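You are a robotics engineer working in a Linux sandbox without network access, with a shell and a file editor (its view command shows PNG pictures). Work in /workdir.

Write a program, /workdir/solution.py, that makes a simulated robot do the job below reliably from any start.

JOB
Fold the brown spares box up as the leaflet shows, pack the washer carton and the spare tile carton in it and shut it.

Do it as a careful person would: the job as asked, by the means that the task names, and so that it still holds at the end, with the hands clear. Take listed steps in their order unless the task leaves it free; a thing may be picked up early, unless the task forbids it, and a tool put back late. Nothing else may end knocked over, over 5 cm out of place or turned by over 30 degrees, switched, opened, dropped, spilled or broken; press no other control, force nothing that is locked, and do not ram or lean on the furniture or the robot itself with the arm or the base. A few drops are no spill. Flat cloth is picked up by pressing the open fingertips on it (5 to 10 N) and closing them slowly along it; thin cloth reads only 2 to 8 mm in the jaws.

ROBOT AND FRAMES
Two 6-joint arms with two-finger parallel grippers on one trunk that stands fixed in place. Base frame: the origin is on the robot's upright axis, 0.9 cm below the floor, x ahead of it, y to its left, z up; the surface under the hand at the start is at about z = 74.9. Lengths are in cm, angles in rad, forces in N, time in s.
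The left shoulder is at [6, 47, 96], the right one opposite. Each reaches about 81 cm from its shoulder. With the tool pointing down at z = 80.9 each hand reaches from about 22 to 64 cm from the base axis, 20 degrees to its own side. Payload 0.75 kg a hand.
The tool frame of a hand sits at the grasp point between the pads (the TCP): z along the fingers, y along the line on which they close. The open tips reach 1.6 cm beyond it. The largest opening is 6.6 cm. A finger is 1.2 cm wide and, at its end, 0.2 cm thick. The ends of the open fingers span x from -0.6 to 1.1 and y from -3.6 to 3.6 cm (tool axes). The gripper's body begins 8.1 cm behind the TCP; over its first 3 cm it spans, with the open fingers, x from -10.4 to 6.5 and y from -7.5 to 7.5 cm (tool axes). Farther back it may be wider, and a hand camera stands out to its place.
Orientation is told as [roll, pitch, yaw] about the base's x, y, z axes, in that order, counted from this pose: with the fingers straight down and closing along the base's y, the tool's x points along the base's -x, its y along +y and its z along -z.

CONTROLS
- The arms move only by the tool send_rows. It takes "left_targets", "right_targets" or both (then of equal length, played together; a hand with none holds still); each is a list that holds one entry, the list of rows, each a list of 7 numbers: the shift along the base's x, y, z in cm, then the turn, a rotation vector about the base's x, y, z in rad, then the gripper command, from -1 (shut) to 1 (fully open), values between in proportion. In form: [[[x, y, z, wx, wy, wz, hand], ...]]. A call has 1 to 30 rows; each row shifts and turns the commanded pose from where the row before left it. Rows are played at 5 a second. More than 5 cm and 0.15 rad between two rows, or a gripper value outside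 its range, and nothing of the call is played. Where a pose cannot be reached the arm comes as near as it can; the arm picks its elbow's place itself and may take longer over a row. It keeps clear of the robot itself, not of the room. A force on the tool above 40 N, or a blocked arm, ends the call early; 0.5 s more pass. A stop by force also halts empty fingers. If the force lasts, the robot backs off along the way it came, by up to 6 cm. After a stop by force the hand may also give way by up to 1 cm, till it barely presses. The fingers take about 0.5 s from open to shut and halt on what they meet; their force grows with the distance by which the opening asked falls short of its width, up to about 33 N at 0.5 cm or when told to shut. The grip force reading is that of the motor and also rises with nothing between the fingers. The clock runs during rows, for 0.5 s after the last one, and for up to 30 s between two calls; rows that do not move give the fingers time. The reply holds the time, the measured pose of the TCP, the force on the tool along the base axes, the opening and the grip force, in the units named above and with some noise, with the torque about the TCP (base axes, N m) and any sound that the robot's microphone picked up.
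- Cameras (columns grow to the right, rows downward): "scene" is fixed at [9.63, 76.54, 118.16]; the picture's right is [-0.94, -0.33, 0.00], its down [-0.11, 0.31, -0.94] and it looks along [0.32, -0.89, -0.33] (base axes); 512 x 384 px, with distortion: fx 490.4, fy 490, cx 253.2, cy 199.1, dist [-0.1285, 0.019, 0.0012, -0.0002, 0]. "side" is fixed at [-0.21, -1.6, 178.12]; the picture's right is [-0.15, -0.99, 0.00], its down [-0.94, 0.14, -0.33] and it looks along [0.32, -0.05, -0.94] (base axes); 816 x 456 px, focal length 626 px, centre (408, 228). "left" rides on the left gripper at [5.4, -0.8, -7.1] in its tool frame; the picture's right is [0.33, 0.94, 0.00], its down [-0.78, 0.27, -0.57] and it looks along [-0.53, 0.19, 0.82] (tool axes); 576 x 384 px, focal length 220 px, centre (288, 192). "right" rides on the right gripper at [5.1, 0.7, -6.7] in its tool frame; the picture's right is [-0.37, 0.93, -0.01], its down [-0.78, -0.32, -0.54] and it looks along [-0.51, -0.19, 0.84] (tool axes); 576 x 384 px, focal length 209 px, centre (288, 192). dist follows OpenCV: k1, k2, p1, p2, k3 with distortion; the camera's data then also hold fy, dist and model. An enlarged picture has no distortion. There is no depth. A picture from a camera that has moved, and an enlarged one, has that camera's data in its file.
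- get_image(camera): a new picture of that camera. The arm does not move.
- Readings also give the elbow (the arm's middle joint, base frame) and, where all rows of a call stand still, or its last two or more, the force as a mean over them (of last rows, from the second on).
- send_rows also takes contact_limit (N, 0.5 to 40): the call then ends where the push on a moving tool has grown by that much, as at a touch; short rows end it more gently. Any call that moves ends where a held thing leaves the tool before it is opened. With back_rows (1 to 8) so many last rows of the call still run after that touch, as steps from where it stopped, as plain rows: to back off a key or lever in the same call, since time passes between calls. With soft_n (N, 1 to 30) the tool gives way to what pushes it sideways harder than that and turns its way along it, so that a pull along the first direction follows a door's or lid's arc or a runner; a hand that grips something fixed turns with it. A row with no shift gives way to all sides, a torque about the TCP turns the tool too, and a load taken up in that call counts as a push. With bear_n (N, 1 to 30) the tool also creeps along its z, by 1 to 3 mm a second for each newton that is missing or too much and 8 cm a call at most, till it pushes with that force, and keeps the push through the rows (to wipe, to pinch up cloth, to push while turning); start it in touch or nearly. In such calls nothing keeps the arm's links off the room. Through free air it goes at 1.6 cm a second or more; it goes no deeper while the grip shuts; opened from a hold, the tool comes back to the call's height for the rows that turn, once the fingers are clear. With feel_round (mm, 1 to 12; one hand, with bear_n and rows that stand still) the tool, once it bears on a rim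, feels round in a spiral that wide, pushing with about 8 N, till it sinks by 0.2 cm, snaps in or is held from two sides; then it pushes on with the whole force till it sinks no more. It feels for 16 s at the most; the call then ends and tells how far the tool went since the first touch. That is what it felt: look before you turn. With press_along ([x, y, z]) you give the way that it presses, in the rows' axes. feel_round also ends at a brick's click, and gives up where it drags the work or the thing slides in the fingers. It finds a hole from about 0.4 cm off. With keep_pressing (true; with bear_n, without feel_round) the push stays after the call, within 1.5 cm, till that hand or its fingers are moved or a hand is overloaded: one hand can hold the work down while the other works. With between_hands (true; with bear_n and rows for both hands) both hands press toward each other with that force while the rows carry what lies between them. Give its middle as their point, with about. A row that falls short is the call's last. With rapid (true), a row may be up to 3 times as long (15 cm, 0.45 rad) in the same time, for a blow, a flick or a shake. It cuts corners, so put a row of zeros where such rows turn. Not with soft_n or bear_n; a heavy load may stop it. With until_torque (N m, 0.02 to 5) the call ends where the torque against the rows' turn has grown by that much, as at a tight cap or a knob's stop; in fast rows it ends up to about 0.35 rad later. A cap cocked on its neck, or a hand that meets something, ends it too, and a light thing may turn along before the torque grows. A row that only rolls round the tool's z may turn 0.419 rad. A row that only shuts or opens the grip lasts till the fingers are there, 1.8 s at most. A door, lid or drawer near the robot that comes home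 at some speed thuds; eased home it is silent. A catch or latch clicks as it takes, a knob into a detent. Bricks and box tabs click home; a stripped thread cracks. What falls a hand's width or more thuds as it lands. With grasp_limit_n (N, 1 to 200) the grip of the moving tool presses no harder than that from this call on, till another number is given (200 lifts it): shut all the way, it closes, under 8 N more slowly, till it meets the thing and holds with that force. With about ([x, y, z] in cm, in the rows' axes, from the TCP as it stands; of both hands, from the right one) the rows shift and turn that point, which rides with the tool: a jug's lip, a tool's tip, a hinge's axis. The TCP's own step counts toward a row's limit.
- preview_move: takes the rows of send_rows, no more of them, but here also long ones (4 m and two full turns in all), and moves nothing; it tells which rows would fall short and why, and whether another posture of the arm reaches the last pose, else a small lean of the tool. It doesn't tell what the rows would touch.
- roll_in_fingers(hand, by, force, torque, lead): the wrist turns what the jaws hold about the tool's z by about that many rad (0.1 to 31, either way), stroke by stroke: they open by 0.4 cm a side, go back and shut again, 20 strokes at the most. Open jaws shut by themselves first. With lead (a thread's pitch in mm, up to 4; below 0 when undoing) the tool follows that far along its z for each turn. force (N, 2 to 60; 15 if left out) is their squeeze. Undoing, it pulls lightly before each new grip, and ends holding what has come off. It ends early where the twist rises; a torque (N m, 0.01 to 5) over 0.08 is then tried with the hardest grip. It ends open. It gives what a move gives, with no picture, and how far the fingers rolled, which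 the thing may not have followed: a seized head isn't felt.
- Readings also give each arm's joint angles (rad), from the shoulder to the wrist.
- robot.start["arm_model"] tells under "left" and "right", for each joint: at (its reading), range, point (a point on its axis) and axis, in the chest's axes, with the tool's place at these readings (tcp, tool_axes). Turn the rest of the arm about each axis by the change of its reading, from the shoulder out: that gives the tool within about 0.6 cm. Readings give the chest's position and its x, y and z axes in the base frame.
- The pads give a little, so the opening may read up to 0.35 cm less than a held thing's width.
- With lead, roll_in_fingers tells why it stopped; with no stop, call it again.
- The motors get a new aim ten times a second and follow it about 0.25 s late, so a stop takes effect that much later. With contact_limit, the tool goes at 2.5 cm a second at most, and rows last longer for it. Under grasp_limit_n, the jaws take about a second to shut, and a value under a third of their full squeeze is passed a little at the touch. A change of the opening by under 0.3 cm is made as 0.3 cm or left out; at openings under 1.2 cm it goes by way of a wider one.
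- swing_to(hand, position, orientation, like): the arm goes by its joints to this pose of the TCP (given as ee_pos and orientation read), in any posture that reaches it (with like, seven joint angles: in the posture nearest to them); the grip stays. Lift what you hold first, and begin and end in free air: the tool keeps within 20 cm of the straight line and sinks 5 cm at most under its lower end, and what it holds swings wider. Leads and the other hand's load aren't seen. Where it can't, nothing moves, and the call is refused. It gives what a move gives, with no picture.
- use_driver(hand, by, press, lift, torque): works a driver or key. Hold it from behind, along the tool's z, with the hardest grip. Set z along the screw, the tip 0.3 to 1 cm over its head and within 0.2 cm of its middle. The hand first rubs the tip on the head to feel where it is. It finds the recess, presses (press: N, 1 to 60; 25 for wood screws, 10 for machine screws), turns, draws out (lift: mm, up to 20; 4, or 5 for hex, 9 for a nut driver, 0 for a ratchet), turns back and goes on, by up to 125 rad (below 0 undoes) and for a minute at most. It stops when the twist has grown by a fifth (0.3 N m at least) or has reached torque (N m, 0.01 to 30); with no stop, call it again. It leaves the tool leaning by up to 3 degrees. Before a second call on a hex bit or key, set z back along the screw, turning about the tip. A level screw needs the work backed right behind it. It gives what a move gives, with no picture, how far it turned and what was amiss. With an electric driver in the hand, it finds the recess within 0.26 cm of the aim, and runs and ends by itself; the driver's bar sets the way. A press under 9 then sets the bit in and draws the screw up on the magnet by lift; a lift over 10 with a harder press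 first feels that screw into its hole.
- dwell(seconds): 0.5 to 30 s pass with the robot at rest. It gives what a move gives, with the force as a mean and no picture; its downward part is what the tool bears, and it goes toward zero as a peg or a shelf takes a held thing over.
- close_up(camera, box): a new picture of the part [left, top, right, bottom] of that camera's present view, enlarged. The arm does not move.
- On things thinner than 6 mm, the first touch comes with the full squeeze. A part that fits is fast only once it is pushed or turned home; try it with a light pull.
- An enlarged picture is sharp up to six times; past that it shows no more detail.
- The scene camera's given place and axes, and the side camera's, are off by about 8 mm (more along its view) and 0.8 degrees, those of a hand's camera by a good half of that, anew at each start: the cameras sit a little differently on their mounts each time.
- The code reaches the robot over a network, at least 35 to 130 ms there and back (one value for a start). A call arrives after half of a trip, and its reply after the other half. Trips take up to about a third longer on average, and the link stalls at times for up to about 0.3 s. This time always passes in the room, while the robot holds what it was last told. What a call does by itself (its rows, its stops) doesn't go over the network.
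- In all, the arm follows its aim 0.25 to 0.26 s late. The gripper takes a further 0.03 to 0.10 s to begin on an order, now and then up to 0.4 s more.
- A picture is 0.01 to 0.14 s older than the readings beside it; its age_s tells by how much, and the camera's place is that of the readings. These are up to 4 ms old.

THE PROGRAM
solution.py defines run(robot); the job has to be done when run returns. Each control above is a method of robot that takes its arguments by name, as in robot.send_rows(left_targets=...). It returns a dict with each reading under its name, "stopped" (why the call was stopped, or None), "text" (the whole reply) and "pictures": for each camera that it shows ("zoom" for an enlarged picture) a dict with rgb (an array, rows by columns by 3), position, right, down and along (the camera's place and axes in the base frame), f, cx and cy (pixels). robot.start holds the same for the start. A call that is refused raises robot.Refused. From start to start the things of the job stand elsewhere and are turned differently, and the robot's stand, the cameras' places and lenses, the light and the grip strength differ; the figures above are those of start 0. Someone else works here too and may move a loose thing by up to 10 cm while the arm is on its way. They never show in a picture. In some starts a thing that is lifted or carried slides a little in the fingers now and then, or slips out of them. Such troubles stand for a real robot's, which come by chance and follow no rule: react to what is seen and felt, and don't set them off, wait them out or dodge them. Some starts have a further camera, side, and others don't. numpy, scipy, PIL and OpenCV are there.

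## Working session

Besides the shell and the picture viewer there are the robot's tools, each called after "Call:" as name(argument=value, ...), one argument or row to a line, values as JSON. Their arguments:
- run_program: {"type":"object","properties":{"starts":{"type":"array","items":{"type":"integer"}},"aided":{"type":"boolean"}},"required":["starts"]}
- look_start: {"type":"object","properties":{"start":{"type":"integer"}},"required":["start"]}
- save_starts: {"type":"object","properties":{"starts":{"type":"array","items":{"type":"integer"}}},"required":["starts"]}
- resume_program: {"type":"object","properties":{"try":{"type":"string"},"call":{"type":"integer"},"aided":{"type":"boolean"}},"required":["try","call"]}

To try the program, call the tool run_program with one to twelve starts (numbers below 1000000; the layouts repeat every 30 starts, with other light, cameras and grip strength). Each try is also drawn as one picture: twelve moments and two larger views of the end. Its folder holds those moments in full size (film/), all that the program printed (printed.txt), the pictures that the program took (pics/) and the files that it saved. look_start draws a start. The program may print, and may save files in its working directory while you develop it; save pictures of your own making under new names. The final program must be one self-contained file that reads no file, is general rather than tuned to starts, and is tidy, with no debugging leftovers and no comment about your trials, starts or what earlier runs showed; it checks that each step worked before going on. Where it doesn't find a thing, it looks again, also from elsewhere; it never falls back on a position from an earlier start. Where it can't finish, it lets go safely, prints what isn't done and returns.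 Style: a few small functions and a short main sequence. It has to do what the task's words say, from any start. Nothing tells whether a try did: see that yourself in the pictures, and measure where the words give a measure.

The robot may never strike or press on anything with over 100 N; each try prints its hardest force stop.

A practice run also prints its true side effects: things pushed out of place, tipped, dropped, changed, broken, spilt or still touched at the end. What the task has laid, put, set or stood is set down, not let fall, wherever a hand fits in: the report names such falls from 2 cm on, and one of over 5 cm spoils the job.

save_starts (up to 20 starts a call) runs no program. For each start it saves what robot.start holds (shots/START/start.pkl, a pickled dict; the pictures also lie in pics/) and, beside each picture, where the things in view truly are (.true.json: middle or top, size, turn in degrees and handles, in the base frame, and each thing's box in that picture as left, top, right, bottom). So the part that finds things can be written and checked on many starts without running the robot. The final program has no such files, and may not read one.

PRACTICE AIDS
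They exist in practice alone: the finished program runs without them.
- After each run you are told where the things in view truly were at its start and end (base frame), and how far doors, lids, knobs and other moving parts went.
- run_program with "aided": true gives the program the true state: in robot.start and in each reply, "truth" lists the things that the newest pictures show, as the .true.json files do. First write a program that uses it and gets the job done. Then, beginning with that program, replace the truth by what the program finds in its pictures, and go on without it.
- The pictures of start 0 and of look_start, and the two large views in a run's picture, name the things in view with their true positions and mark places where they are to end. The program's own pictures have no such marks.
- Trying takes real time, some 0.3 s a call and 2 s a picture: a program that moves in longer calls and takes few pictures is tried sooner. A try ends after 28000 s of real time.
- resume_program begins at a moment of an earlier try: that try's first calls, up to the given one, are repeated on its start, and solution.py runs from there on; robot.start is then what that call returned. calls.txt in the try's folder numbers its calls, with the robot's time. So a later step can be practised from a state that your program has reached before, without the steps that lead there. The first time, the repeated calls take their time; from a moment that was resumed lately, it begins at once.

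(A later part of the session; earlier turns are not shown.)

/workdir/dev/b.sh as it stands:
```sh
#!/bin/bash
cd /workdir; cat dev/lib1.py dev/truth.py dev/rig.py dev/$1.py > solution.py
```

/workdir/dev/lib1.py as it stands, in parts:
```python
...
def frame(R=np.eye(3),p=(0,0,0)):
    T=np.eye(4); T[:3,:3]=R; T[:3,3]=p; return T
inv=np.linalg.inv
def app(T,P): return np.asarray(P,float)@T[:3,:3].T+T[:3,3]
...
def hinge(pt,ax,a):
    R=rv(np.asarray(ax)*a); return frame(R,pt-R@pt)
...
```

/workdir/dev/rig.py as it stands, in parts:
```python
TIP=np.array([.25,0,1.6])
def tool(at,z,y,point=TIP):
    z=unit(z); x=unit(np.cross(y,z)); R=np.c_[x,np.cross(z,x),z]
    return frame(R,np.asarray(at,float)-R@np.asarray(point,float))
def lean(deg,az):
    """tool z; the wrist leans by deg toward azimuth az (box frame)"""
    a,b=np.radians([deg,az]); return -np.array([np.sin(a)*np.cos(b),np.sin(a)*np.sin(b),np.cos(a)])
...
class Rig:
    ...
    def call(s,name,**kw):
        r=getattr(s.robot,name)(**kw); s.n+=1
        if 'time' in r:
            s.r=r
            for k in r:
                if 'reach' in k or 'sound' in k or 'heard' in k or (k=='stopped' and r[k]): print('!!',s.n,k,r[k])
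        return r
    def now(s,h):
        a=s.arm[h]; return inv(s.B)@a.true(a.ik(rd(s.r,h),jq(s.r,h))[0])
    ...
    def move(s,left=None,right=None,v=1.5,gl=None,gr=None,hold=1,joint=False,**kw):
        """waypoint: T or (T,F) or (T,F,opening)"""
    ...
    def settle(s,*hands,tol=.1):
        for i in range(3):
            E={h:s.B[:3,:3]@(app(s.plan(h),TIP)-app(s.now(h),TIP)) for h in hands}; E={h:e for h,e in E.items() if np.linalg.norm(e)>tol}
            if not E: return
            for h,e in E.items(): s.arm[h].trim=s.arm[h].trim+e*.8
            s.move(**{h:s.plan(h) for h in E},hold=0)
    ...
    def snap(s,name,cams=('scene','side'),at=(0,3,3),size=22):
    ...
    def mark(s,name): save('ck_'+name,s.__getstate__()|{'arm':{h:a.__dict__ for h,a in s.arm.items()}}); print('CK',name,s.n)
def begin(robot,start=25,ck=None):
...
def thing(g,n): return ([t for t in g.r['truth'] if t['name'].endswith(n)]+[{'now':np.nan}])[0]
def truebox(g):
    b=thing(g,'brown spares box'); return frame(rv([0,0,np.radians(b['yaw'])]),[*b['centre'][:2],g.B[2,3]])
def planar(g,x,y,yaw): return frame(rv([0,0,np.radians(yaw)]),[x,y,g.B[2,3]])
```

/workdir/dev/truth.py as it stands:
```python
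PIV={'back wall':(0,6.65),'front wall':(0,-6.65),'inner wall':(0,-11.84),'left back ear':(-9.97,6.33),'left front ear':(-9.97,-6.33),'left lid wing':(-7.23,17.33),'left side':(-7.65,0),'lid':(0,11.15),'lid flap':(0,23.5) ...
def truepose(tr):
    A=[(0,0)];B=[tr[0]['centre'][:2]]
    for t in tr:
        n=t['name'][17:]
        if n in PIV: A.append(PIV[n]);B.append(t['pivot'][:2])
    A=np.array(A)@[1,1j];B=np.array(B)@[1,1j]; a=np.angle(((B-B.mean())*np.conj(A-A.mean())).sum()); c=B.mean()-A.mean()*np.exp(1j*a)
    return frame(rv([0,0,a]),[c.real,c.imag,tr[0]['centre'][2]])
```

View /workdir/start0/pics/000_side.png

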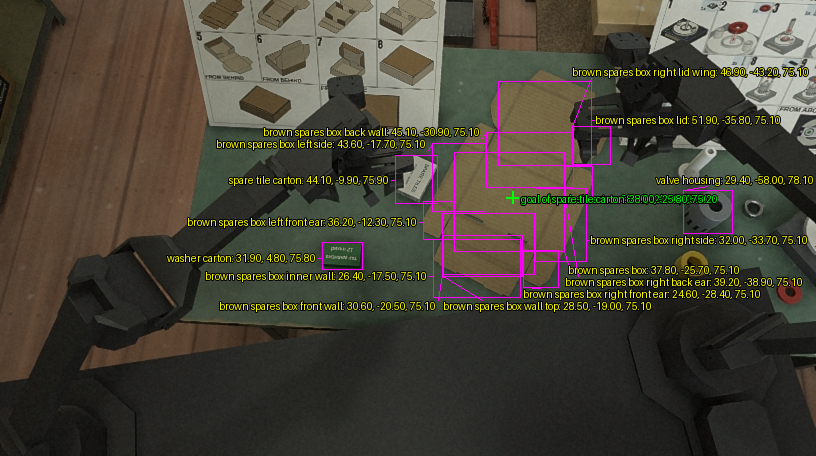

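```bash
cd /workdir; for r in runs/02[0-8]*; do echo == $r; head -c 1500 $r/printed.txt; done; cat dev/e7.py
```

```text
== runs/020_start25
7 down 6.12 0.0 [ 1.95  0.49 20.7 ] t=17.5 box[0.13 0.13 0.15] -98.0 0 LS=0.0 | l [-9.7  -2.01  0.03] e[-0.05 -0.01 -0.14]
8 pinch 5.43 5.4 [-2.44 -0.56 17.7 ] t=18.8 box[0.03 0.12 0.15] -98.0 0 LS=0.0 | l [-9.42 -2.04  0.04] e[-0.02 -0.04 -0.14]
9 a4 5.41 5.6 [-1.9  -1.49 17.9 ] t=19.8 box[0.03 0.12 0.15] -98.0 0 LS=3.7 | l [-9.42 -2.04  0.21] e[-0.02 -0.04 -0.13]
10 a8 5.39 9.7 [-1.24 -1.19 17.2 ] t=21.3 box[0.03 0.12 0.15] -98.0 0 LS=7.8 | l [-9.41 -2.04  0.34] e[-0.03 -0.04 -0.15]
11 a12 5.37 8.4 [-2.41 -2.17 18.4 ] t=22.2 box[0.03 0.12 0.15] -98.0 0 LS=11.9 | l [-9.36 -2.06  0.51] e[ 0.01 -0.06 -0.14]
12 a16 5.35 8.0 [-2.35 -1.86 17.  ] t=23.2 box[0.03 0.12 0.15] -98.0 0 LS=15.7 | l [-9.33 -2.06  0.66] e[ 0.   -0.06 -0.14]
13 a20 5.32 6.8 [-1.54 -1.24 18.2 ] t=24.2 box[0.03 0.12 0.15] -98.0 0 LS=19.6 | l [-9.31 -2.06  0.8 ] e[-0.01 -0.06 -0.15]
14 a24 5.28 5.7 [-3.65 -1.95 18.5 ] t=25.2 box[0.03 0.12 0.15] -98.0 0 LS=24.2 | l [-9.21 -2.04  0.97] e[ 0.03 -0.04 -0.13]
15 a28 4.31 0.0 [ 1.28  0.9  13.6 ] t=26.7 box[-0.06  0.01  0.15] -99.0 0 LS=7.5 | l [-8.95 -2.09  0.93] e[ 0.23 -0.09 -0.32]
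16 a32 2.73 0.2 [ 2.25  0.53 12.4 ] t=27.8 box[-0.52 -0.26  0.15] -100.0 0 LS=7.6 | l [-8.75 -2.26  0.73] e[ 0.35 -0.26 -0.65]
== runs/021_start25
7 down 4.22 0.2 [ 0.83  1.23 12.6 ] t=17.1 box[0.04 0.02 0.15] -98.0 0 LS=0.0 | l [-10.21  -1.87   0.05] e[ 0.19  0.13 -0.08]
8 pinch 4.03 8.6 [-0.02  0.81 12.  ] t=23.2 box[-0.06  0.01  0.15] -98.0 0 LS=-0.0 | l [-10.19  -1.89   0.05] e[ 0.21  0.12 -0.08]
9 a15 4.03 8.8 [-3.24 -1.99 10.9 ] t=24.6 box[-0.06  0.01  0.15] -98.0 0 LS=14.8 | l [-10.12  -1.92   0.68] e[ 0.19  0.09 -0.16]
10 a30 4.03 8.0 [-2.96 -2.56  9.3 ] t=26.0 box[-0.06  0.01  0.15] -98.0 0 LS=29.4 | l [-9.89 -1.93  1.24] e[ 0.15  0.07 -0.27]
11 a45 2.22 0.1 [-5.3  -3.81  3.1 ] t=27.4 box[-0.23 -0.22  0.15] -99.0 0 LS=7.3 | l [-9.46 -2.01  1.38] e[ 0.15 -0.   -0.7 ]
== runs/022_start8
7 down 4.17 0.2 [-2.5   0.19 17.8 ] t=15.4 box[-0.03 -0.03  0.15] -90.0 0 LS=-0.1 | l [-10.4   -1.96   0.31] e[0.   0.04 0.18]
8 pinch 0.0 3.4 [-8.2  -0.32 20.6 ] t=20.0 box[1.27 0.18 0.15] -90.0 0 LS=-0.1 | l [-11.13  -1.83   0.13] e[-0.73  0.17 -0.  ]
9 a15 0.0 0.3 [-6.7  -0.82  9.7 ] t=21.3 box[1.47 0.28 0.15] -89.0 0 LS=-0.0 | l [-10.87  -1.59   0.33] e[-0.56  0.41 -0.51]
== runs/023_start55
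7 down 4.22 0.9 [-0.7  -0.71 14.4 ] t=16.4 box[0.04 0.02 0.15] -98.0 0 LS=-0.0 | l [-10.45  -2.01   0.05] e[-0.04 -0.01 -0.08]
8 pinch 3.84 8.8 [-0.48  0.54 12.7 ] t=22.7 box[-0.06  0.01  0.15] -99.0 0 LS=0.0 | l [-10.3   -2.02   0.04] e[ 0.11 -0.02 -0.09]
9 a15 1.87 0.4 [-1.01  0.66  4.7 ] t=25.2 box[-0.51 -0.36  0.15] -100.0 0 LS=-0.0 | l [-10.03  -2.17   0.4 ] e[ 0.29 -0.17 -0.45]
10 a30 0.0 17.7 [-4.2  -3.05  0.9 ] t=26.6 box[-0.87 -0.62  0.15] -102.0 0 LS=-0.0 | l [-10.33  -2.29   0.51] e[-0.28 -0.29 -1.  ]
11 a45 0.0 16.9 [-7.3  -4.62  1.9 ] t=28.0 box[-0.87 -0.62  0.15] -102.0 0 LS=-0.0 | l [-9.66 -2.3   1.07] e[-0.05 -0.3  -1.01]
13 open 5.0 0.1 [ 0.59  0.79 -1.8 ] t=30.9 box[-0.87 -0.62  0.15] -102.0 0 LS=-0.0 | l [-9.55 -1.87  2.78] e[0.06 0.13 0.1 ]
14 up 5.0 0.1 [ 3.24  3.41 -1.5 ] t=33.5 box[-0.87 -0.62  0.15] -102.0 0 LS=-0.0 | l [-10.09  -1.6    5.13] e[0.31 0.4  0.  ]
brown spares box
17 ready 6.6 0.0 [-1.01 -2.46  3.1 ] t=45.4 box[ 0.12 -0.08  0.15] -102.0 0 LS=0.0 | l [-10.61  -1.79   3.02] e[0.39 0.21 0.27]
CK ready 17
18 under 6.6 0.1 [-1.14 -3.31  2.4 ] t=46.4 box[ 0.12 -0.08  0.15] -102.0 0 LS=0.0 | l [-9.11 -1.82  3.01] e[0.39 0.18 0.23]
21 a50 6.6 0.1 [-1.37 -0.29 -2.7 ] t=48.6 box[ 0.12 -0.08  0.15] -102.0 0 LS=-0.0 | l [-7.66 -1.75  5.67] e[0.33 0.25 0.22]
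22 back t=50.4 box[ 0.12 -0.08  0.15] -102.0 0 LS=-0.0
23 dwell t=61.0 box[ 0.12 -0.08  0.15] -102.0 0 LS=-0.0
24 a70 6.6 0.1 [-2.28 -1.3  -2.4 ] t=63.2 box[ 0.12 -0.08  0.15] -102.0 0 LS=-0.0 | l == runs/024_start8
7 down 5.6 0.2 [-4.    0.69 20.1 ] t=16.2 box[ 0.07 -0.03  0.15] -90.0 0 LS=0.0 | l [-9.73 -2.01  0.26] e[-0.08 -0.01 -0.07]
8 pinch 5.12 11.7 [ 0.29  1.8  21.  ] t=22.4 box[-0.03 -0.03  0.15] -90.0 0 LS=0.1 | l [-9.57 -2.02  0.25] e[ 0.08 -0.02 -0.08]
9 a8 5.1 10.5 [-5.79 -2.32 21.4 ] t=24.7 box[-0.03 -0.03  0.15] -90.0 0 LS=9.5 | l [-9.54 -2.01  0.61] e[ 0.1  -0.01 -0.07]
10 a16 1.72 0.9 [ 1.59  1.8  12.5 ] t=27.1 box[-1.03 -0.23  0.15] -91.0 0 LS=0.0 | l [-9.   -2.25  0.55] e[ 0.57 -0.25 -0.48]
11 unload 0.0 11.6 [-0.   0.4 -3. ] t=28.9 box[-1.53 -0.43  0.15] -91.0 0 LS=0.0 | l [-9.08 -2.26  1.29] e[ 0.49 -0.26 -0.1 ]
12 open 6.01 0.2 [-1.  -0.9 -0.5] t=29.8 box[-1.53 -0.43  0.15] -91.0 0 LS=0.0 | l [-8.99 -2.2   1.71] e[ 0.58 -0.2   0.22]
13 up 6.01 0.0 [ 5.09  2.41 -1.8 ] t=31.4 box[-1.53 -0.43  0.15] -91.0 0 LS=0.0 | l [-9.39 -1.94  5.05] e[ 0.26  0.06 -0.13]
== runs/025_start25
pos 0.15 14 5.26 12.2
6 5.21 [7.6, 7.6, 11.2, 7.6, 11.4, 7.6, 10.9, 7.6, 11.6]
12 5.17 [14.6, 14.6, 9.6, 14.6, 9.6, 14.6, 9.9, 14.6, 9.1]
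18 4.84 [2.9, 2.9, 0.0, 2.9, 0.0, 2.9, 0.1, 2.9, 0.0]
lim 8 14 4.84 5.4
6 4.66 [9.8, 9.8, 4.9, 9.8, 4.7, 9.8, 5.6, 9.8, 4.3]
12 4.53 [16.0, 16.0, 5.7, 16.0, 5.5, 16.0, 5.4, 16.0, 5.4]
18 4.25 [21.8, 21.8, 4.3, 21.8, 4.5, 20.5, 7.1, 20.4, 6.5]
== runs/026_start25
[14.4, 14.3, -0.3, -0.3]
[9.0, 9.0, 9.0, 9.0]
CK ready 29
60 [42.0, [-0.5, 4.9, -4.8], 18.3, 18.3, 48.7, 26.6, 26.5]
90 [76.3, [-1.5, 6.0, 1.3], 37.1, 37.1, 81.8, 47.1, 47.0]
120 [106.3, [-1.2, 5.3, 3.1], 53.6, 53.6, 106.0, 62.0, 62.0]
140 [129.1, [-1.3, 3.8, 3.9], 69.3, 69.3, 127.7, 75.1, 75.1]
== runs/027_start25
[[-3.05 -1.82  0.03 -3.05 -1.83 -3.05]
 [ 3.05  1.22  3.11  3.05  2.2   3.05]] [[  6.    47.    91.2 ]
 [  6.    47.    96.  ]
 [ 14.56  41.61 124.86]
 [ 31.3   31.06 121.92]
 [ 39.67  25.79 120.45]
 [ 39.48  25.92 109.98]] [ 39.32  26.04 100.48]
4.0 7.5 [6.8, 4.1, 1.9]
4.73 7.2 [7.4, 4.8, 1.9]
(4, 0) 0 0 -15 -> [0.  0.1 0. ] -1.0 [2.9, -1.7, 9.5]
(10, 0) 0 0 -15 -> [-0.6  0.5  0. ] -4.0 [4.0, -0.4, 7.6]
(2, 9) 0 0 -15 -> [-0.7 -0.6  0. ] -6.0 [5.1, 5.6, 8.8]
(0, 17) 0 0 -15 -> [-1.4 -1.3  0. ] -7.0 [5.0, 5.2, 8.2]
(3, 3) 0 4 -15 -> [0.7 2.3 0. ] -2.0 [-0.7, -9.0, 16.4]
== runs/028_start25
left [array([-9.44, -1.89,  0.07]), (0.0, 5.61, 3.6), (0.0, 4.09, 0.3), (0.0, 4.03, 0.2), (0.0, 4.0, 0.0)] (0.0, 4.53, 0.0) [33.0, -0.7, 73.2]
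IK right 4.2 [ 0.93  1.2   0.52 -0.3   1.9   1.08]
IK right 10.6 [ 0.94  1.2   0.52 -0.33  1.96  1.08]
IK right 17.22 [ 0.95  1.2   0.07 -0.47  2.18  0.9 ]
Traceback (most recent call last):
  File "solution.py", line 188, in run
    pinch('right',1,8.2,7.5,12.35,1.5,10,9,(12,28,44))
    ~~~~~^^^^^^^^^^^^^^^^^^^^^^^^^^^^^^^^^^^^^^^^^^^^^
  File "solution.py", line 182, in pinch
    g.move(**{h:[(L(c),-P*Z) for c in range(b+4,a+1,4)]}); b=a; o.append(st())
    ~~~~~~^^^^^^^^^^^^^^^^^^^^^^^^^^^^^^^^^^^^^^^^^^^^^^^
  File "solution.py", line 124, in move
    s.send({h:Q[h][1:]+[Q[h][-1]]*hold for h in Q},**kw)
    ~~~~~~^^^^^^^^^^^^^^^^^^^^^^^^^^^^^^^^^^^^^^^^^^^^^^
  File "solution.py", line 93, in send
    r=s.call('send_rows',**{h+'_targets':[[s.arm[h].row(*q) for q in Q[h][i:i+30]]] for h in Q},**kw)
  File "solution.py", line 81, in call
    r=getattr(s.robot,name)(**kw); s.n+=1
Refused: row 4 steps farther than a row can; nothing X,Y,Z=np.eye(3)
def run(robot):
    g=begin(robot)
    P=[.25,3.35,1.6]
    L=lambda x,z,t=8,y=-2: tool([x,y,z],lean(t,180),-X,P)
    R=lambda x,z: tool([x,-1,z],lean(35,0),Y)
    def rep(tag):
        g.rep(tag+f" {app(g.now('left'),P)} {g.B[:3,:3].T@g.r['left_ft_force']}",'left side',hands=())
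    g.move(L(-13.5,6),R(6,6),joint=True,gl=6.6,gr=6)
    g.move(L(-13.,1),R(6,1.2)); g.move([L(-12.5,0),(L(-12.5,0),-3*Z)],[R(6,.6),(R(6,.6),-24*Z)],v=.3); rep('down'); print(g.r['right_ft_force'])
    def arc(a,r,f,d=0):
        c,s=np.cos(np.radians(a)),np.sin(np.radians(a))
        return L(-7.65-r*c-.15*s,r*s,8+min(a,60)*.4),f*np.array([c,0,-s])-d*Z
    g.move(arc(0,4.5,24,2),(R(6,.6),-24*Z-10*X),v=.3); rep('push')
    g.mark('push')
    for b in range(4,44,4):
        g.move(arc(b,4.5,24-b*.2),v=.9); rep(f'a{b}')
        if b in(12,20,28): g.snap('a',('scene','left'),at=(-12,-2,1),size=5)
```

```bash
cd /workdir; cat > dev/e10.py <<'E'
def run(robot):
    g=begin(robot,25)
    def pinch(h,s,y,xin,tilt,G,P,steps,side=0):
        n=('left' if s<0 else 'right')+' side'; w=6.55; k='g'+h[0]; g.B=truebox(g) if g.n>3 else g.B
        piv=np.array([s*(xin+.15),y,.2])
        L=lambda a,p=0,z=0: frame(p=[0,0,z])@hinge(piv,Z,np.radians(p))@hinge(piv,-s*Y,np.radians(a))@tool([s*(xin+w/2),y,.18],lean(tilt,90-90*s),-X)
        g.move(**{h:L(0,0,4),k:6.6},joint=True); g.move(**{h:L(0,0,.8)}); g.settle(h); g.move(**{h:[L(0),(L(0),-P*Z)]},v=.3)
        g.move(**{k:4.},grasp_limit_n=G,hold=4); st=lambda:(thing(g,n)['now'],g.r[h+'_opening'],g.r[h+'_gripper_force']); o=[app(g.now(h),TIP),st()]; b=np.zeros(2)
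        for a in steps:
            g.move(**{h:[(L(*c),-P*Z) for c in np.linspace(b,a,int(np.abs(b-a).max()/3)+2)[1:]]}); b=np.array(a); o.append(st())
        g.call('dwell',seconds=8); o.append(st())
        g.move(**{h:L(*a,.2)}); g.move(**{h:L(*a,.5),k:6.6}); g.move(**{h:L(0,0,4)}); print(h,o,st(),thing(g,'brown spares box')['centre'],thing(g,'brown spares box')['yaw'])
    g.move(right=tool([18,0,10],lean(20,0),-X),joint=True)
    pinch('left',-1,-2,5.95,2.4,11,20,[(6,0),(12,0),(12,8),(12,-8),(12,8),(12,-8),(12,0)])
    g.move(tool([-18,0,10],lean(20,180),-X),joint=True)
    for i in range(3):
        th=np.radians(thing(g,'right side')['now'])
        pinch('right',1,-3,7.65+4.5*np.cos(th)+.15*np.sin(th)-6.2,2.4 if th<.05 else 0,11,20,[(7,0),(14,0),(20,0)])
E
dev/b.sh e10
```

```text
(no output)
```

Call:
run_program(
  starts=[25],
  aided=true,
)

```text
start 25: the program ran to its end; ended at 155 s after 63 calls; force stops 0; side effects: none; picture: runs/029_start25/film.png
truly, at the start (base frame, cm): brown spares box middle [33.1, -1.1, 73.2], turned -98.0 degrees; washer carton middle [30.9, 19.5, 74.0], turned 36.0 degrees; brown spares box inside top [33.2, -1.1, 73.3], turned -98.0 degrees; spare tile carton middle [42.1, 13.7, 74.0], turned 139.0 degrees; brown spares box right side middle [31.6, -10.9, 73.2], turned to -0.0 degrees (shut 90.0, open 0.0); brown spares box back wall middle [41.9, -2.4, 73.2], turned to -0.0 degrees (shut 90.0, open 0.0); brown spares box right back ear middle [40.4, -12.1, 73.2], turned to 0.0 degrees (shut 90.0, open 0.0); brown spares box front wall middle [24.2, 0.3, 73.2], turned to -0.0 degrees (shut 90.0, open 0.0); brown spares box right front ear middle [22.5, -9.5, 73.2], turned to -0.0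 degrees (shut 90.0, open 0.0); brown spares box wall top middle [21.7, 0.6, 73.2], turned to -0.0 degrees (shut 90.0, open 0.0); brown spares box left side middle [34.5, 8.8, 73.2], turned to -0.0 degrees (shut 90.0, open 0.0); brown spares box left back ear middle [43.3, 7.4, 73.2], turned to 0.0 degrees (shut 90.0, open 0.0); brown spares box lid middle [50.2, -3.6, 73.2], turned to -0.0 degrees (shut 90.0, open 0.0); brown spares box right lid wing middle [49.2, -12.4, 73.2], turned to 0.0 degrees (shut 90.0, open 0.0); brown spares box inner wall middle [19.2, 1.0, 73.2], turned to 0.0 degrees (shut 90.0, open 0.0); leaflet middle [62.8, 29.7, 86.3], turned -92.0 degrees
truly, at the end (base frame, cm): brown spares box middle [32.4, -0.8, 73.2], turned -100.0 degrees; washer carton middle [30.9, 19.5, 74.0], turned 36.0 degrees; brown spares box inside top [32.6, -0.8, 73.3], turned -100.0 degrees; spare tile carton middle [42.2, 14.0, 74.0], turned 141.0 degrees; brown spares box right side middle [30.6, -10.5, 73.8], turned to 16.0 degrees (shut 90.0, open 0.0); brown spares box right front ear middle [21.6, -8.8, 73.8], turned to 0.0 degrees (shut 90.0, open 0.0); brown spares box front wall middle [23.6, 0.8, 73.2], turned to 0.0 degrees (shut 90.0, open 0.0); brown spares box right back ear middle [39.3, -12.1, 73.8], turned to 0.1 degrees (shut 90.0, open 0.0); brown spares box wall top middle [21.1, 1.3, 73.2], turned to -0.0 degrees (shut 90.0, open 0.0); brown spares box left side middle [34.2, 8.9, 73.3], turned to 2.4 degrees (shut 90.0, open 0.0); brown spares box inner wall middle [18.6, 1.7, 73.2], turned to -0.0 degrees (shut 90.0, open 0.0); brown spares box back wall middle [41.2, -2.4, 73.2], turned to -0.0 degrees (shut 90.0, open 0.0); brown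 spares box left back ear middle [42.9, 7.3, 73.3], turned to 0.6 degrees (shut 90.0, open 0.0); brown spares box left front ear middle [25.2, 10.6, 73.3], turned to -0.0 degrees (shut 90.0, open 0.0); brown spares box right lid wing middle [48.1, -12.7, 73.2], turned to 0.3 degrees (shut 90.0, open 0.0); brown spares box left lid wing middle [51.3, 4.7, 73.2], turned to 0.0 degrees (shut 90.0, open 0.0)
truly, parts that move: brown spares box right side turns from 90 (shut) to 0 (open) degrees: -0 at the start, -0 to 34.7 on the way, 16 at the end; brown spares box back wall turns from 90 (shut) to 0 (open) degrees: -0 at the start, -0 to 0.7 on the way, -0 at the end; brown spares box right back ear turns from 90 (shut) to 0 (open) degrees: 0 at the start, 0 to 0.1 on the way, 0.1 at the end; brown spares box front wall turns from 90 (shut) to 0 (open) degrees: -0 at the start, -0 to 0.1 on the way, 0 at the end; brown spares box right front ear turns from 90 (shut) to 0 (open) degrees: -0 at the start, -0 to -0 on the way, 0 at the end; brown spares box wall top turns from 90 (shut) to 0 (open) degrees: -0 at the start, -0 to -0 on the way, -0 at the end; brown spares box left side turns from 90 (shut) to 0 (open) degrees: -0 at the start, -0 to 17.4 on the way, 2.4 at the end; brown spares box left back ear turns from 90 (shut) to 0 (open) degrees: 0 at the start, 0 to 0.8 on the way, 0.6 at the end
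left [array([-9.06, -2.05,  0.03]), (0.0, 6.34, 9.0), (9.0, 6.29, 8.7), (17.4, 6.23, 9.3), (2.3, 4.93, 1.5), (2.4, 4.14, 0.2), (2.4, 4.16, 1.0), (2.4, 4.16, 0.7), (2.4, 4.09, 0.1), (2.4, 4.09, 0.2)] (2.4, 6.6, 0.1) [32.9, -0.4, 73.2] -100.0
right [array([ 9.02, -3.02,  0.2 ]), (-0.0, 6.27, 9.6), (10.4, 6.23, 9.0), (20.7, 6.14, 9.2), (28.5, 6.05, 10.0), (28.5, 6.03, 10.1)] (12.0, 6.6, 0.1) [32.9, -0.4, 73.2] -100.0
right [array([ 9.01, -3.19,  0.29]), (0.1, 4.18, 4.4), (5.7, 4.07, 0.7), (5.7, 4.05, 0.1), (5.7, 4.05, 0.0), (5.7, 4.05, 0.0)] (5.7, 6.6, 0.1) [32.3, -1.2, 73.2] -100.0
right [array([ 9.14, -3.04,  0.3 ]), (5.7, 6.25, 9.3), (16.2, 6.18, 9.8), (26.0, 6.07, 9.5), (34.6, 5.96, 8.4), (34.7, 5.94, 9.1)] (16.0, 6.6, 0.1) [32.4, -0.8, 73.2] -100.0
```

View /workdir/v/lay.png

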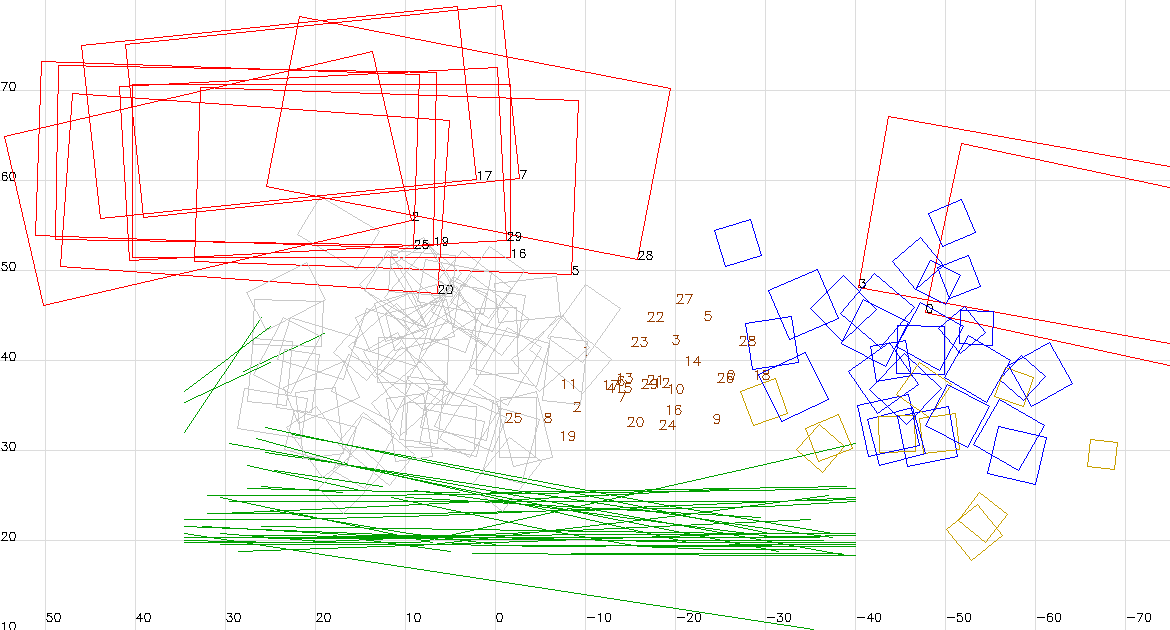

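```bash
cd /workdir; cat > dev/e11.py <<'E'
def run(robot):
    g=begin(robot,25); g.B=planar(g,0,0,0)
    g.move(left=tool([32,35,20],lean(0,0),Y),joint=True)
    for z,y in((3,-X),(3,X),(3,Y),(3,-Y)):
        g.move(right=tool([36,-14,12],lean(0,0),y),joint=True)
        g.move(right=tool([34,-14,z],lean(0,0),y))
        r=robot.preview_move(right_targets=[[[-1,0,0,0,0,0,1]]*20]); print(y,g.r['right_ee_pos'],r['text'][:300])
        g.move(right=tool([36,-14,12],lean(0,0),y))
    g.snap('a',('right',))
    g.move(right=tool([30,-14,3],lean(0,0),-Y)); g.snap('a',('scene','side'),at=(20,-14,10),size=20)
E
dev/b.sh e11
```

```text
(no output)
```

Call:
run_program(
  starts=[25],
  aided=true,
)

```text
start 25: the program ran to its end; ended at 49 s after 22 calls; force stops 0; side effects: none; picture: runs/030_start25/film.png
truly, at the start (base frame, cm): brown spares box middle [33.1, -1.1, 73.2], turned -98.0 degrees; washer carton middle [30.9, 19.5, 74.0], turned 36.0 degrees; brown spares box inside top [33.2, -1.1, 73.3], turned -98.0 degrees; spare tile carton middle [42.1, 13.7, 74.0], turned 139.0 degrees; brown spares box right side middle [31.6, -10.9, 73.2], turned to -0.0 degrees (shut 90.0, open 0.0); brown spares box back wall middle [41.9, -2.4, 73.2], turned to -0.0 degrees (shut 90.0, open 0.0); brown spares box right back ear middle [40.4, -12.1, 73.2], turned to 0.0 degrees (shut 90.0, open 0.0); brown spares box front wall middle [24.2, 0.3, 73.2], turned to -0.0 degrees (shut 90.0, open 0.0); brown spares box right front ear middle [22.5, -9.5, 73.2], turned to -0.0 degrees (shut 90.0, open 0.0); brown spares box wall top middle [21.7, 0.6, 73.2], turned to -0.0 degrees (shut 90.0, open 0.0); brown spares box left side middle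 [34.5, 8.8, 73.2], turned to -0.0 degrees (shut 90.0, open 0.0); brown spares box left back ear middle [43.3, 7.4, 73.2], turned to 0.0 degrees (shut 90.0, open 0.0); brown spares box lid middle [50.2, -3.6, 73.2], turned to -0.0 degrees (shut 90.0, open 0.0); brown spares box right lid wing middle [49.2, -12.4, 73.2], turned to 0.0 degrees (shut 90.0, open 0.0); brown spares box inner wall middle [19.2, 1.0, 73.2], turned to 0.0 degrees (shut 90.0, open 0.0); leaflet middle [62.8, 29.7, 86.3], turned -92.0 degrees
truly, at the end (base frame, cm): brown spares box middle [33.1, -1.1, 73.2], turned -98.0 degrees; washer carton middle [30.9, 19.5, 74.0], turned 36.0 degrees; brown spares box inside top [33.2, -1.1, 73.3], turned -98.0 degrees; spare tile carton middle [42.1, 13.7, 74.0], turned 139.0 degrees; brown spares box right side middle [31.6, -10.9, 73.2], turned to -0.0 degrees (shut 90.0, open 0.0); brown spares box right front ear middle [22.5, -9.5, 73.2], turned to -0.0 degrees (shut 90.0, open 0.0); brown spares box right back ear middle [40.4, -12.1, 73.2], turned to 0.0 degrees (shut 90.0, open 0.0); brown spares box front wall middle [24.2, 0.3, 73.2], turned to -0.0 degrees (shut 90.0, open 0.0); brown spares box wall top middle [21.7, 0.6, 73.2], turned to -0.0 degrees (shut 90.0, open 0.0); brown spares box back wall middle [41.9, -2.4, 73.2], turned to -0.0 degrees (shut 90.0, open 0.0); brown spares box inner wall middle [19.2, 1.0, 73.2], turned to 0.0 degrees (shut 90.0, open 0.0); yellow float middle [25.5, -32.8, 74.5], turned -76.0 degrees; brown spares box right lid wing middle [49.2, -12.4, 73.2], turned to 0.0 degrees (shut 90.0, open 0.0); valve housing middle [38.0, -33.2, 76.2], turned -68.0 degrees; brown spares box lid middle [50.2, -3.6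, 73.2], turned to -0.0 degrees (shut 90.0, open 0.0); brown spares box left side middle [34.5, 8.8, 73.2], turned to -0.0 degrees (shut 90.0, open 0.0)
truly, parts that move: brown spares box right side turns from 90 (shut) to 0 (open) degrees: -0 at the start, -0 to -0 on the way, -0 at the end; brown spares box back wall turns from 90 (shut) to 0 (open) degrees: -0 at the start, -0 to -0 on the way, -0 at the end; brown spares box right back ear turns from 90 (shut) to 0 (open) degrees: 0 at the start, 0 to 0 on the way, 0 at the end; brown spares box front wall turns from 90 (shut) to 0 (open) degrees: -0 at the start, -0 to -0 on the way, -0 at the end; brown spares box right front ear turns from 90 (shut) to 0 (open) degrees: -0 at the start, -0 to -0 on the way, -0 at the end; brown spares box wall top turns from 90 (shut) to 0 (open) degrees: -0 at the start, -0 to -0 on the way, -0 at the end; brown spares box left side turns from 90 (shut) to 0 (open) degrees: -0 at the start, -0 to -0 on the way, -0 at the end; brown spares box left back ear turns from 90 (shut) to 0 (open) degrees: 0 at the start, 0 to 0 on the way, 0 at the end
[-1. -0. -0.] [34.28, -14.44, 77.54] right hand would fall short: row 11, 12, 13, 14, 15, 16, 17, 18, 19, 20 (row 11: the arm would meet the robot's body; short by 0.8 cm and 0.0 rad; no clear posture reaches the last pose from here)
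[1. 0. 0.] [34.1, -14.82, 77.64] right hand would fall short: row 11, 12, 13, 14, 15, 16, 17, 18, 19, 20 (row 11: the arm would meet the robot's body; short by 0.8 cm and 0.0 rad; no clear posture reaches the last pose from here)
[0. 1. 0.] [34.49, -14.52, 77.7] right hand would fall short: row 15, 16, 17, 18, 19, 20 (row 15: the arm would meet the robot's body; short by 1.0 cm and 0.0 rad; no clear posture reaches the last pose from here)
[-0. -1. -0.] [33.91, -14.34, 77.44] right hand would fall short: row 14, 15, 16, 17, 18, 19, 20 (row 14: the arm would meet the robot's body; short by 0.8 cm and 0.0 rad; no clear posture reaches the last pose from here)
```

```bash
cd /workdir; cat > dev/s1.py <<'E'
def ang(g,n): return thing(g,n)['now']
def allang(g): return ' '.join(f"{''.join(w[0] for w in t['name'][17:].split()).upper()}={t['now']:.0f}" for t in sorted(g.r['truth'],key=lambda t:t['name']) if 'now' in t and abs(t['now'])>.5)
def st(g,tag,h=None):
    b=thing(g,'brown spares box'); print(g.n,tag,app(inv(g.B),b['centre']) if 'centre' in b else '',b.get('yaw'),b.get('tilt'),allang(g),*((g.r[h+'_opening'],g.r[h+'_gripper_force']) if h else ()))
def up(z): return frame(p=[0,0,z])
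def stroke(g,h,s,y,th,phi,jaw,G=11,P=20,shut=False,hold=6):
    k='g'+h[0]; th=np.radians(th); xo=7.65+4.5*np.cos(th)+.15*np.sin(th)+(.4 if th<.1 else .7)
    L=lambda a,z=0: up(z)@hinge(np.array([s*(xo-6.45),y,.2]),-s*Y,np.radians(a))@tool([s*(xo-3.3),y,.18 if th<.1 else .25],lean(2.4 if th<.1 else 1,90-90*s),jaw)
    g.move(**{h:L(0,4.5),k:6.6},joint=True); g.move(**{h:L(0,.8+4.5*np.sin(th))}); g.settle(h); g.move(**{h:L(0,.5)},hold=0); g.move(**{h:[L(0),(L(0),-P*Z)]},v=.3)
    g.move(**{k:4.},grasp_limit_n=G,hold=4); st(g,'pinch',h)
    for b in range(0,phi,12):
        a=min(phi,b+12); g.move(**{h:[(L(c),-P*Z) for c in range(b+2,a+1,2)]}); st(g,a,h)
    if shut:
        E=tool([s*7.3,y,.3],-Z,jaw)
        g.move(**{h:(E,-8*Z),k:0},v=.3); st(g,'shut',h); g.move(**{h:E},hold=3); st(g,'free',h); return
    g.call('dwell',seconds=hold)
    g.move(**{h:(L(a),-10*Z),k:6.6}); st(g,'open',h)
    g.move(**{h:L(a,.3)}); g.move(**{h:L(a,4)}); st(g,'off',h)
def park(g,name,to):
    t=thing(g,name); B=g.B; g.B=planar(g,0,0,0); c=np.array([*t['centre'][:2],.5]); a=np.radians((t['yaw']+90)%180-90); y=[-np.sin(a),np.cos(a),0]
    g.move(tool(c+5*Z,-Z,y),joint=True,gl=6.6); g.move(tool(c,-Z,y)); g.move(gl=0,grasp_limit_n=6,hold=5); g.move(tool(c+5*Z,-Z,y))
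    g.move(tool([*to,5],-Z,Y),v=3); g.move(tool([*to,.55],-Z,Y)); g.move(gl=6.6); g.move(tool([*to,9],-Z,Y)); g.B=B
E
cat > dev/e12.py <<'E'
def run(robot):
    g=begin(robot,25)
    park(g,'washer carton',(30,30)); park(g,'tile carton',(41,30))
    stroke(g,'right',1,0,0,34,-X); g.B=truebox(g)
    stroke(g,'right',1,0,ang(g,'right side'),24,-X,shut=True); g.snap('a'); g.mark('held')
E
cat > dev/b.sh <<'E'
#!/bin/bash
cd /workdir; cat dev/lib1.py dev/truth.py dev/rig.py dev/s1.py dev/$1.py > solution.py
E
dev/b.sh e12
```

```text
(no output)
```

Call:
run_program(
  starts=[25],
  aided=true,
)

```text
start 25: the program ran to its end; ended at 100 s after 46 calls; force stops 0; side effects: spares box right side is still touched; picture: runs/031_start25/film.png
truly, at the start (base frame, cm): brown spares box middle [33.1, -1.1, 73.2], turned -98.0 degrees; washer carton middle [30.9, 19.5, 74.0], turned 36.0 degrees; brown spares box inside top [33.2, -1.1, 73.3], turned -98.0 degrees; spare tile carton middle [42.1, 13.7, 74.0], turned 139.0 degrees; brown spares box right side middle [31.6, -10.9, 73.2], turned to -0.0 degrees (shut 90.0, open 0.0); brown spares box back wall middle [41.9, -2.4, 73.2], turned to -0.0 degrees (shut 90.0, open 0.0); brown spares box right back ear middle [40.4, -12.1, 73.2], turned to 0.0 degrees (shut 90.0, open 0.0); brown spares box front wall middle [24.2, 0.3, 73.2], turned to -0.0 degrees (shut 90.0, open 0.0); brown spares box right front ear middle [22.5, -9.5, 73.2], turned to -0.0 degrees (shut 90.0, open 0.0); brown spares box wall top middle [21.7, 0.6, 73.2], turned to -0.0 degrees (shut 90.0, open 0.0); brown spares box left side middle [34.5, 8.8, 73.2], turned to -0.0 degrees (shut 90.0, open 0.0); brown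 spares box left back ear middle [43.3, 7.4, 73.2], turned to 0.0 degrees (shut 90.0, open 0.0); brown spares box lid middle [50.2, -3.6, 73.2], turned to -0.0 degrees (shut 90.0, open 0.0); brown spares box right lid wing middle [49.2, -12.4, 73.2], turned to 0.0 degrees (shut 90.0, open 0.0); brown spares box inner wall middle [19.2, 1.0, 73.2], turned to 0.0 degrees (shut 90.0, open 0.0); leaflet middle [62.8, 29.7, 86.3], turned -92.0 degrees
truly, at the end (base frame, cm): brown spares box middle [35.1, 3.2, 73.2], turned -103.0 degrees; washer carton middle [29.8, 30.0, 74.0], turned -1.0 degrees; brown spares box inside top [35.3, 3.2, 73.3], turned -103.0 degrees; spare tile carton middle [40.7, 30.2, 74.0], turned -180.0 degrees; brown spares box right side middle [33.0, -6.3, 74.1], turned to 23.1 degrees (shut 90.0, open 0.0); brown spares box right back ear middle [41.6, -8.2, 74.0], turned to 0.0 degrees (shut 90.0, open 0.0); brown spares box right front ear middle [24.0, -4.3, 74.0], turned to 0.0 degrees (shut 90.0, open 0.0); brown spares box back wall middle [43.8, 1.2, 73.2], turned to 0.0 degrees (shut 90.0, open 0.0); brown spares box front wall middle [26.4, 5.2, 73.2], turned to 0.0 degrees (shut 90.0, open 0.0); brown spares box wall top middle [23.9, 5.7, 73.2], turned to -0.0 degrees (shut 90.0, open 0.0); brown spares box right lid wing middle [50.4, -9.3, 73.2], turned to 0.0 degrees (shut 90.0, open 0.0); brown spares box inner wall middle [21.4, 6.3, 73.2], turned to -0.0 degrees (shut 90.0, open 0.0); brown spares box lid middle [52.0, -0.6, 73.2], turned to 0.0 degrees (shut 90.0, open 0.0); brown spares box left side middle [37.3, 12.9, 73.2], turned to 0.0 degrees (shut 90.0, open 0.0); leaflet middle [63.3, 30.9, 86.3], turned -92.0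 degrees; brown spares box left back ear middle [46.0, 10.9, 73.2], turned to 0.0 degrees (shut 90.0, open 0.0)
truly, parts that move: brown spares box right side turns from 90 (shut) to 0 (open) degrees: -0 at the start, -0 to 47.8 on the way, 23.1 at the end; brown spares box back wall turns from 90 (shut) to 0 (open) degrees: -0 at the start, -0 to -0 on the way, 0 at the end; brown spares box right back ear turns from 90 (shut) to 0 (open) degrees: 0 at the start, 0 to 0 on the way, 0 at the end; brown spares box front wall turns from 90 (shut) to 0 (open) degrees: -0 at the start, -0 to 0.1 on the way, 0 at the end; brown spares box right front ear turns from 90 (shut) to 0 (open) degrees: -0 at the start, -0 to -0 on the way, 0 at the end; brown spares box wall top turns from 90 (shut) to 0 (open) degrees: -0 at the start, -0 to -0 on the way, -0 at the end; brown spares box left side turns from 90 (shut) to 0 (open) degrees: -0 at the start, -0 to -0 on the way, 0 at the end; brown spares box left back ear turns from 90 (shut) to 0 (open) degrees: 0 at the start, 0 to 0 on the way, 0 at the end
25 pinch [0.04 0.02 0.15] -98.0 0  5.94 8.9
26 12 [0.04 0.02 0.15] -98.0 0 RS=16 5.83 8.6
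27 24 [0.04 0.02 0.15] -98.0 0 RS=33 5.65 9.4
28 34 [-0.06  0.01  0.15] -98.0 0 RS=43 4.99 6.6
30 open [-1.61  0.28  0.15] -99.0 0 RS=18 6.49 0.2
32 off [-1.73  0.37  0.15] -99.0 0 RS=18 6.58 0.0
40 pinch [ 0.21 -0.07  0.15] -99.0 0 RS=18 5.5 9.6
41 12 [ 0.21 -0.07  0.15] -99.0 0 RS=34 5.32 10.0
42 24 [ 0.21 -0.07  0.15] -99.0 0 RS=48 4.53 5.6
43 shut [-2.    0.49  0.15] -100.0 0 RS=23 3.7 10.0
44 free [-2.79  0.98  0.15] -103.0 0 RS=23 3.06 8.3
CK held 46
```

```bash
cd /workdir; cat > dev/t9.py <<'E'
import pickle,numpy as np
L=pickle.load(open('dev/layouts.pkl','rb'))
for s,T in L.items():
    b=T['brown spares box']; e=np.exp(-1j*np.radians(b['yaw'])); c=complex(*b['centre'][:2]); o=''
    for n,t in T.items():
        if 'spares' in n or 'centre' not in t or 'leaf' in n or 'carton' in n: continue
        p=(complex(*t['centre'][:2])-c)*e
        if abs(p)<36: o+=f" {n}({p.real:.0f},{p.imag:.0f}) r{t['size'][0]/2:.1f} h{t['size'][2]}"
    p=c+9.3/e; q=c+22/e
    print(s,b['centre'][:2],b['yaw'],f"R({p.real:.0f},{p.imag:.0f}) d={abs(p-(6-47j)):.0f} railx={q.real:.0f}",o)
E
python3 dev/t9.py
```

```text
0 [37.8, -25.7] -126.0 R(32,-33) d=30 railx=25  valve housing(31,12) r2.7 h6.3 plunger tube(26,19) r1.8 h9.1 yellow float(32,2) r2.2 h3.0
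1 [40.5, -9.6] -104.0 R(38,-19) d=43 railx=35  yellow float(28,-4) r1.9 h2.9
2 [34.3, -8.6] -88.0 R(35,-18) d=41 railx=35 
3 [41.7, -19.6] -98.0 R(40,-29) d=39 railx=39  plunger tube(24,2) r1.9 h8.8 valve housing(30,-6) r2.9 h6.7
4 [36.4, -12.4] -93.0 R(36,-22) d=39 railx=35 
5 [44.4, -23.2] -108.0 R(42,-32) d=39 railx=38  valve housing(24,6) r2.8 h6.5 plunger tube(26,13) r1.9 h8.8 yellow float(29,-4) r2.0 h3.2
6 [37.2, -13.5] -87.0 R(38,-23) d=40 railx=38  valve housing(18,4) r2.6 h6.2
7 [35.4, -13.6] -100.0 R(34,-23) d=37 railx=32  valve housing(27,12) r2.8 h6.5
8 [33.1, -5.4] -90.0 R(33,-15) d=42 railx=33  yellow float(24,2) r2.0 h3.1 plunger tube(22,20) r2.1 h9.1 valve housing(29,13) r3.0 h7.0
9 [32.9, -24.2] -136.0 R(26,-31) d=26 railx=17  plunger tube(13,29) r1.9 h9.1
10 [36.3, -19.1] -100.0 R(35,-28) d=34 railx=32  valve housing(26,-0) r2.6 h6.1
11 [36.8, -7.2] -114.0 R(33,-16) d=41 railx=28 
12 [36.9, -17.5] -91.0 R(37,-27) d=37 railx=37  plunger tube(29,14) r2.0 h8.3
13 [37.5, -13.4] -87.0 R(38,-23) d=40 railx=39  yellow float(23,-7) r2.0 h2.9 valve housing(26,7) r2.6 h6.1
14 [39.4, -20.9] -81.0 R(41,-30) d=39 railx=43  valve housing(26,-2) r2.6 h6.2 yellow float(22,-11) r2.0 h3.0 plunger tube(32,11) r2.0 h8.1
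15 [36.4, -13.3] -174.0 R(27,-14) d=39 railx=15 
16 [34.0, -18.8] -99.0 R(33,-28) d=33 railx=31  valve housing(23,8) r2.8 h6.6
17 [36.7, -11.8] -93.0 R(36,-21) d=40 railx=36 
18 [37.8, -28.6] -98.0 R(37,-38) d=32 railx=35  valve housing(29,-2) r2.9 h6.9
19 [31.1, -7.0] -90.0 R(31,-16) d=40 railx=31  valve housing(26,6) r2.9 h6.8
20 [32.6, -14.6] -84.0 R(34,-24) d=36 railx=35 
21 [37.3, -16.8] -103.0 R(35,-26) d=36 railx=32  valve housing(27,2) r2.9 h6.9
22 [44.3, -16.8] 23.0 R(53,-13) d=58 railx=65 
23 [41.5, -15.0] -103.0 R(39,-24) d=41 railx=37 
24 [32.3, -18.2] -96.0 R(31,-27) d=32 railx=30  valve housing(27,7) r2.8 h6.6 plunger tube(32,14) r1.9 h8.9
25 [33.1, -1.1] -98.0 R(32,-10) d=45 railx=30 
26 [37.5, -24.6] -77.0 R(40,-34) d=36 railx=42  valve housing(19,4) r2.9 h6.8 yellow float(22,-6) r2.2 h3.2
27 [46.3, -20.1] -110.0 R(43,-29) d=41 railx=39  plunger tube(27,12) r1.9 h8.0 valve housing(34,5) r2.7 h6.4
28 [41.6, -27.1] -124.0 R(36,-35) d=33 railx=29  valve housing(25,7) r2.6 h6.2 yellow float(33,-1) r1.9 h3.0
29 [36.8, -16.2] -108.0 R(34,-25) d=36 railx=30 
```

```bash
cd /workdir; python3 - <<'E'
s=open('dev/s1.py').read()
a=s.index("    if shut:"); b=s.index("def park")
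s=s[:a]+'''    g.call('dwell',seconds=hold); st(g,'held',h)
    g.move(**{h:(L(a),-8*Z),k:min(6.6,g.r[h+'_opening']+.4)})
    g.move(**{h:L(a,.4)}); g.move(**{h:L(a,4),k:6.6}); st(g,'off',h)
def take(g,h,s,y,th,jaw):
    k='g'+h[0]; th=np.radians(th); xo=7.65+4.5*np.cos(th)+.15*np.sin(th); ze=4.5*np.sin(th); O=[.25,3.35*s*jaw[0],1.6]
    L=lambda z: tool([s*(xo+.6),y,z],lean(6,90-90*s),jaw,O)
    g.move(**{h:L(5),k:6.6},joint=True); g.move(**{h:L(.6)}); g.settle(h)
    M=lambda x,z,t: tool([s*x,y,z],lean(t,90-90*s),jaw)
    g.move(**{h:M(xo-1.5,.9,6),k:3.4},v=.4); g.move(**{k:0},grasp_limit_n=12,hold=2); st(g,'touch',h)
    hh=ze-.8
    for a in(55,70,90):
        c,sn=np.cos(np.radians(a)),np.sin(np.radians(a)); z=4.5*sn-hh
        g.move(**{h:M(7.65+(4.5*c+z*c/sn)/2,z,6*(a<90))},v=.3); st(g,a,h)
'''+s[b:]
open('dev/s1.py','w').write(s)
E
cat > dev/e12.py <<'E'
def run(robot):
    g=begin(robot,25)
    park(g,'washer carton',(30,30)); park(g,'tile carton',(41,30))
    stroke(g,'right',1,0,0,24,-X,G=10); g.B=truebox(g)
    stroke(g,'right',1,0,ang(g,'right side'),36,-X,G=5); g.B=truebox(g)
    take(g,'right',1,0,ang(g,'right side'),-X); g.snap('a'); g.mark('held')
E
dev/b.sh e12
```

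```text
(no output)
```

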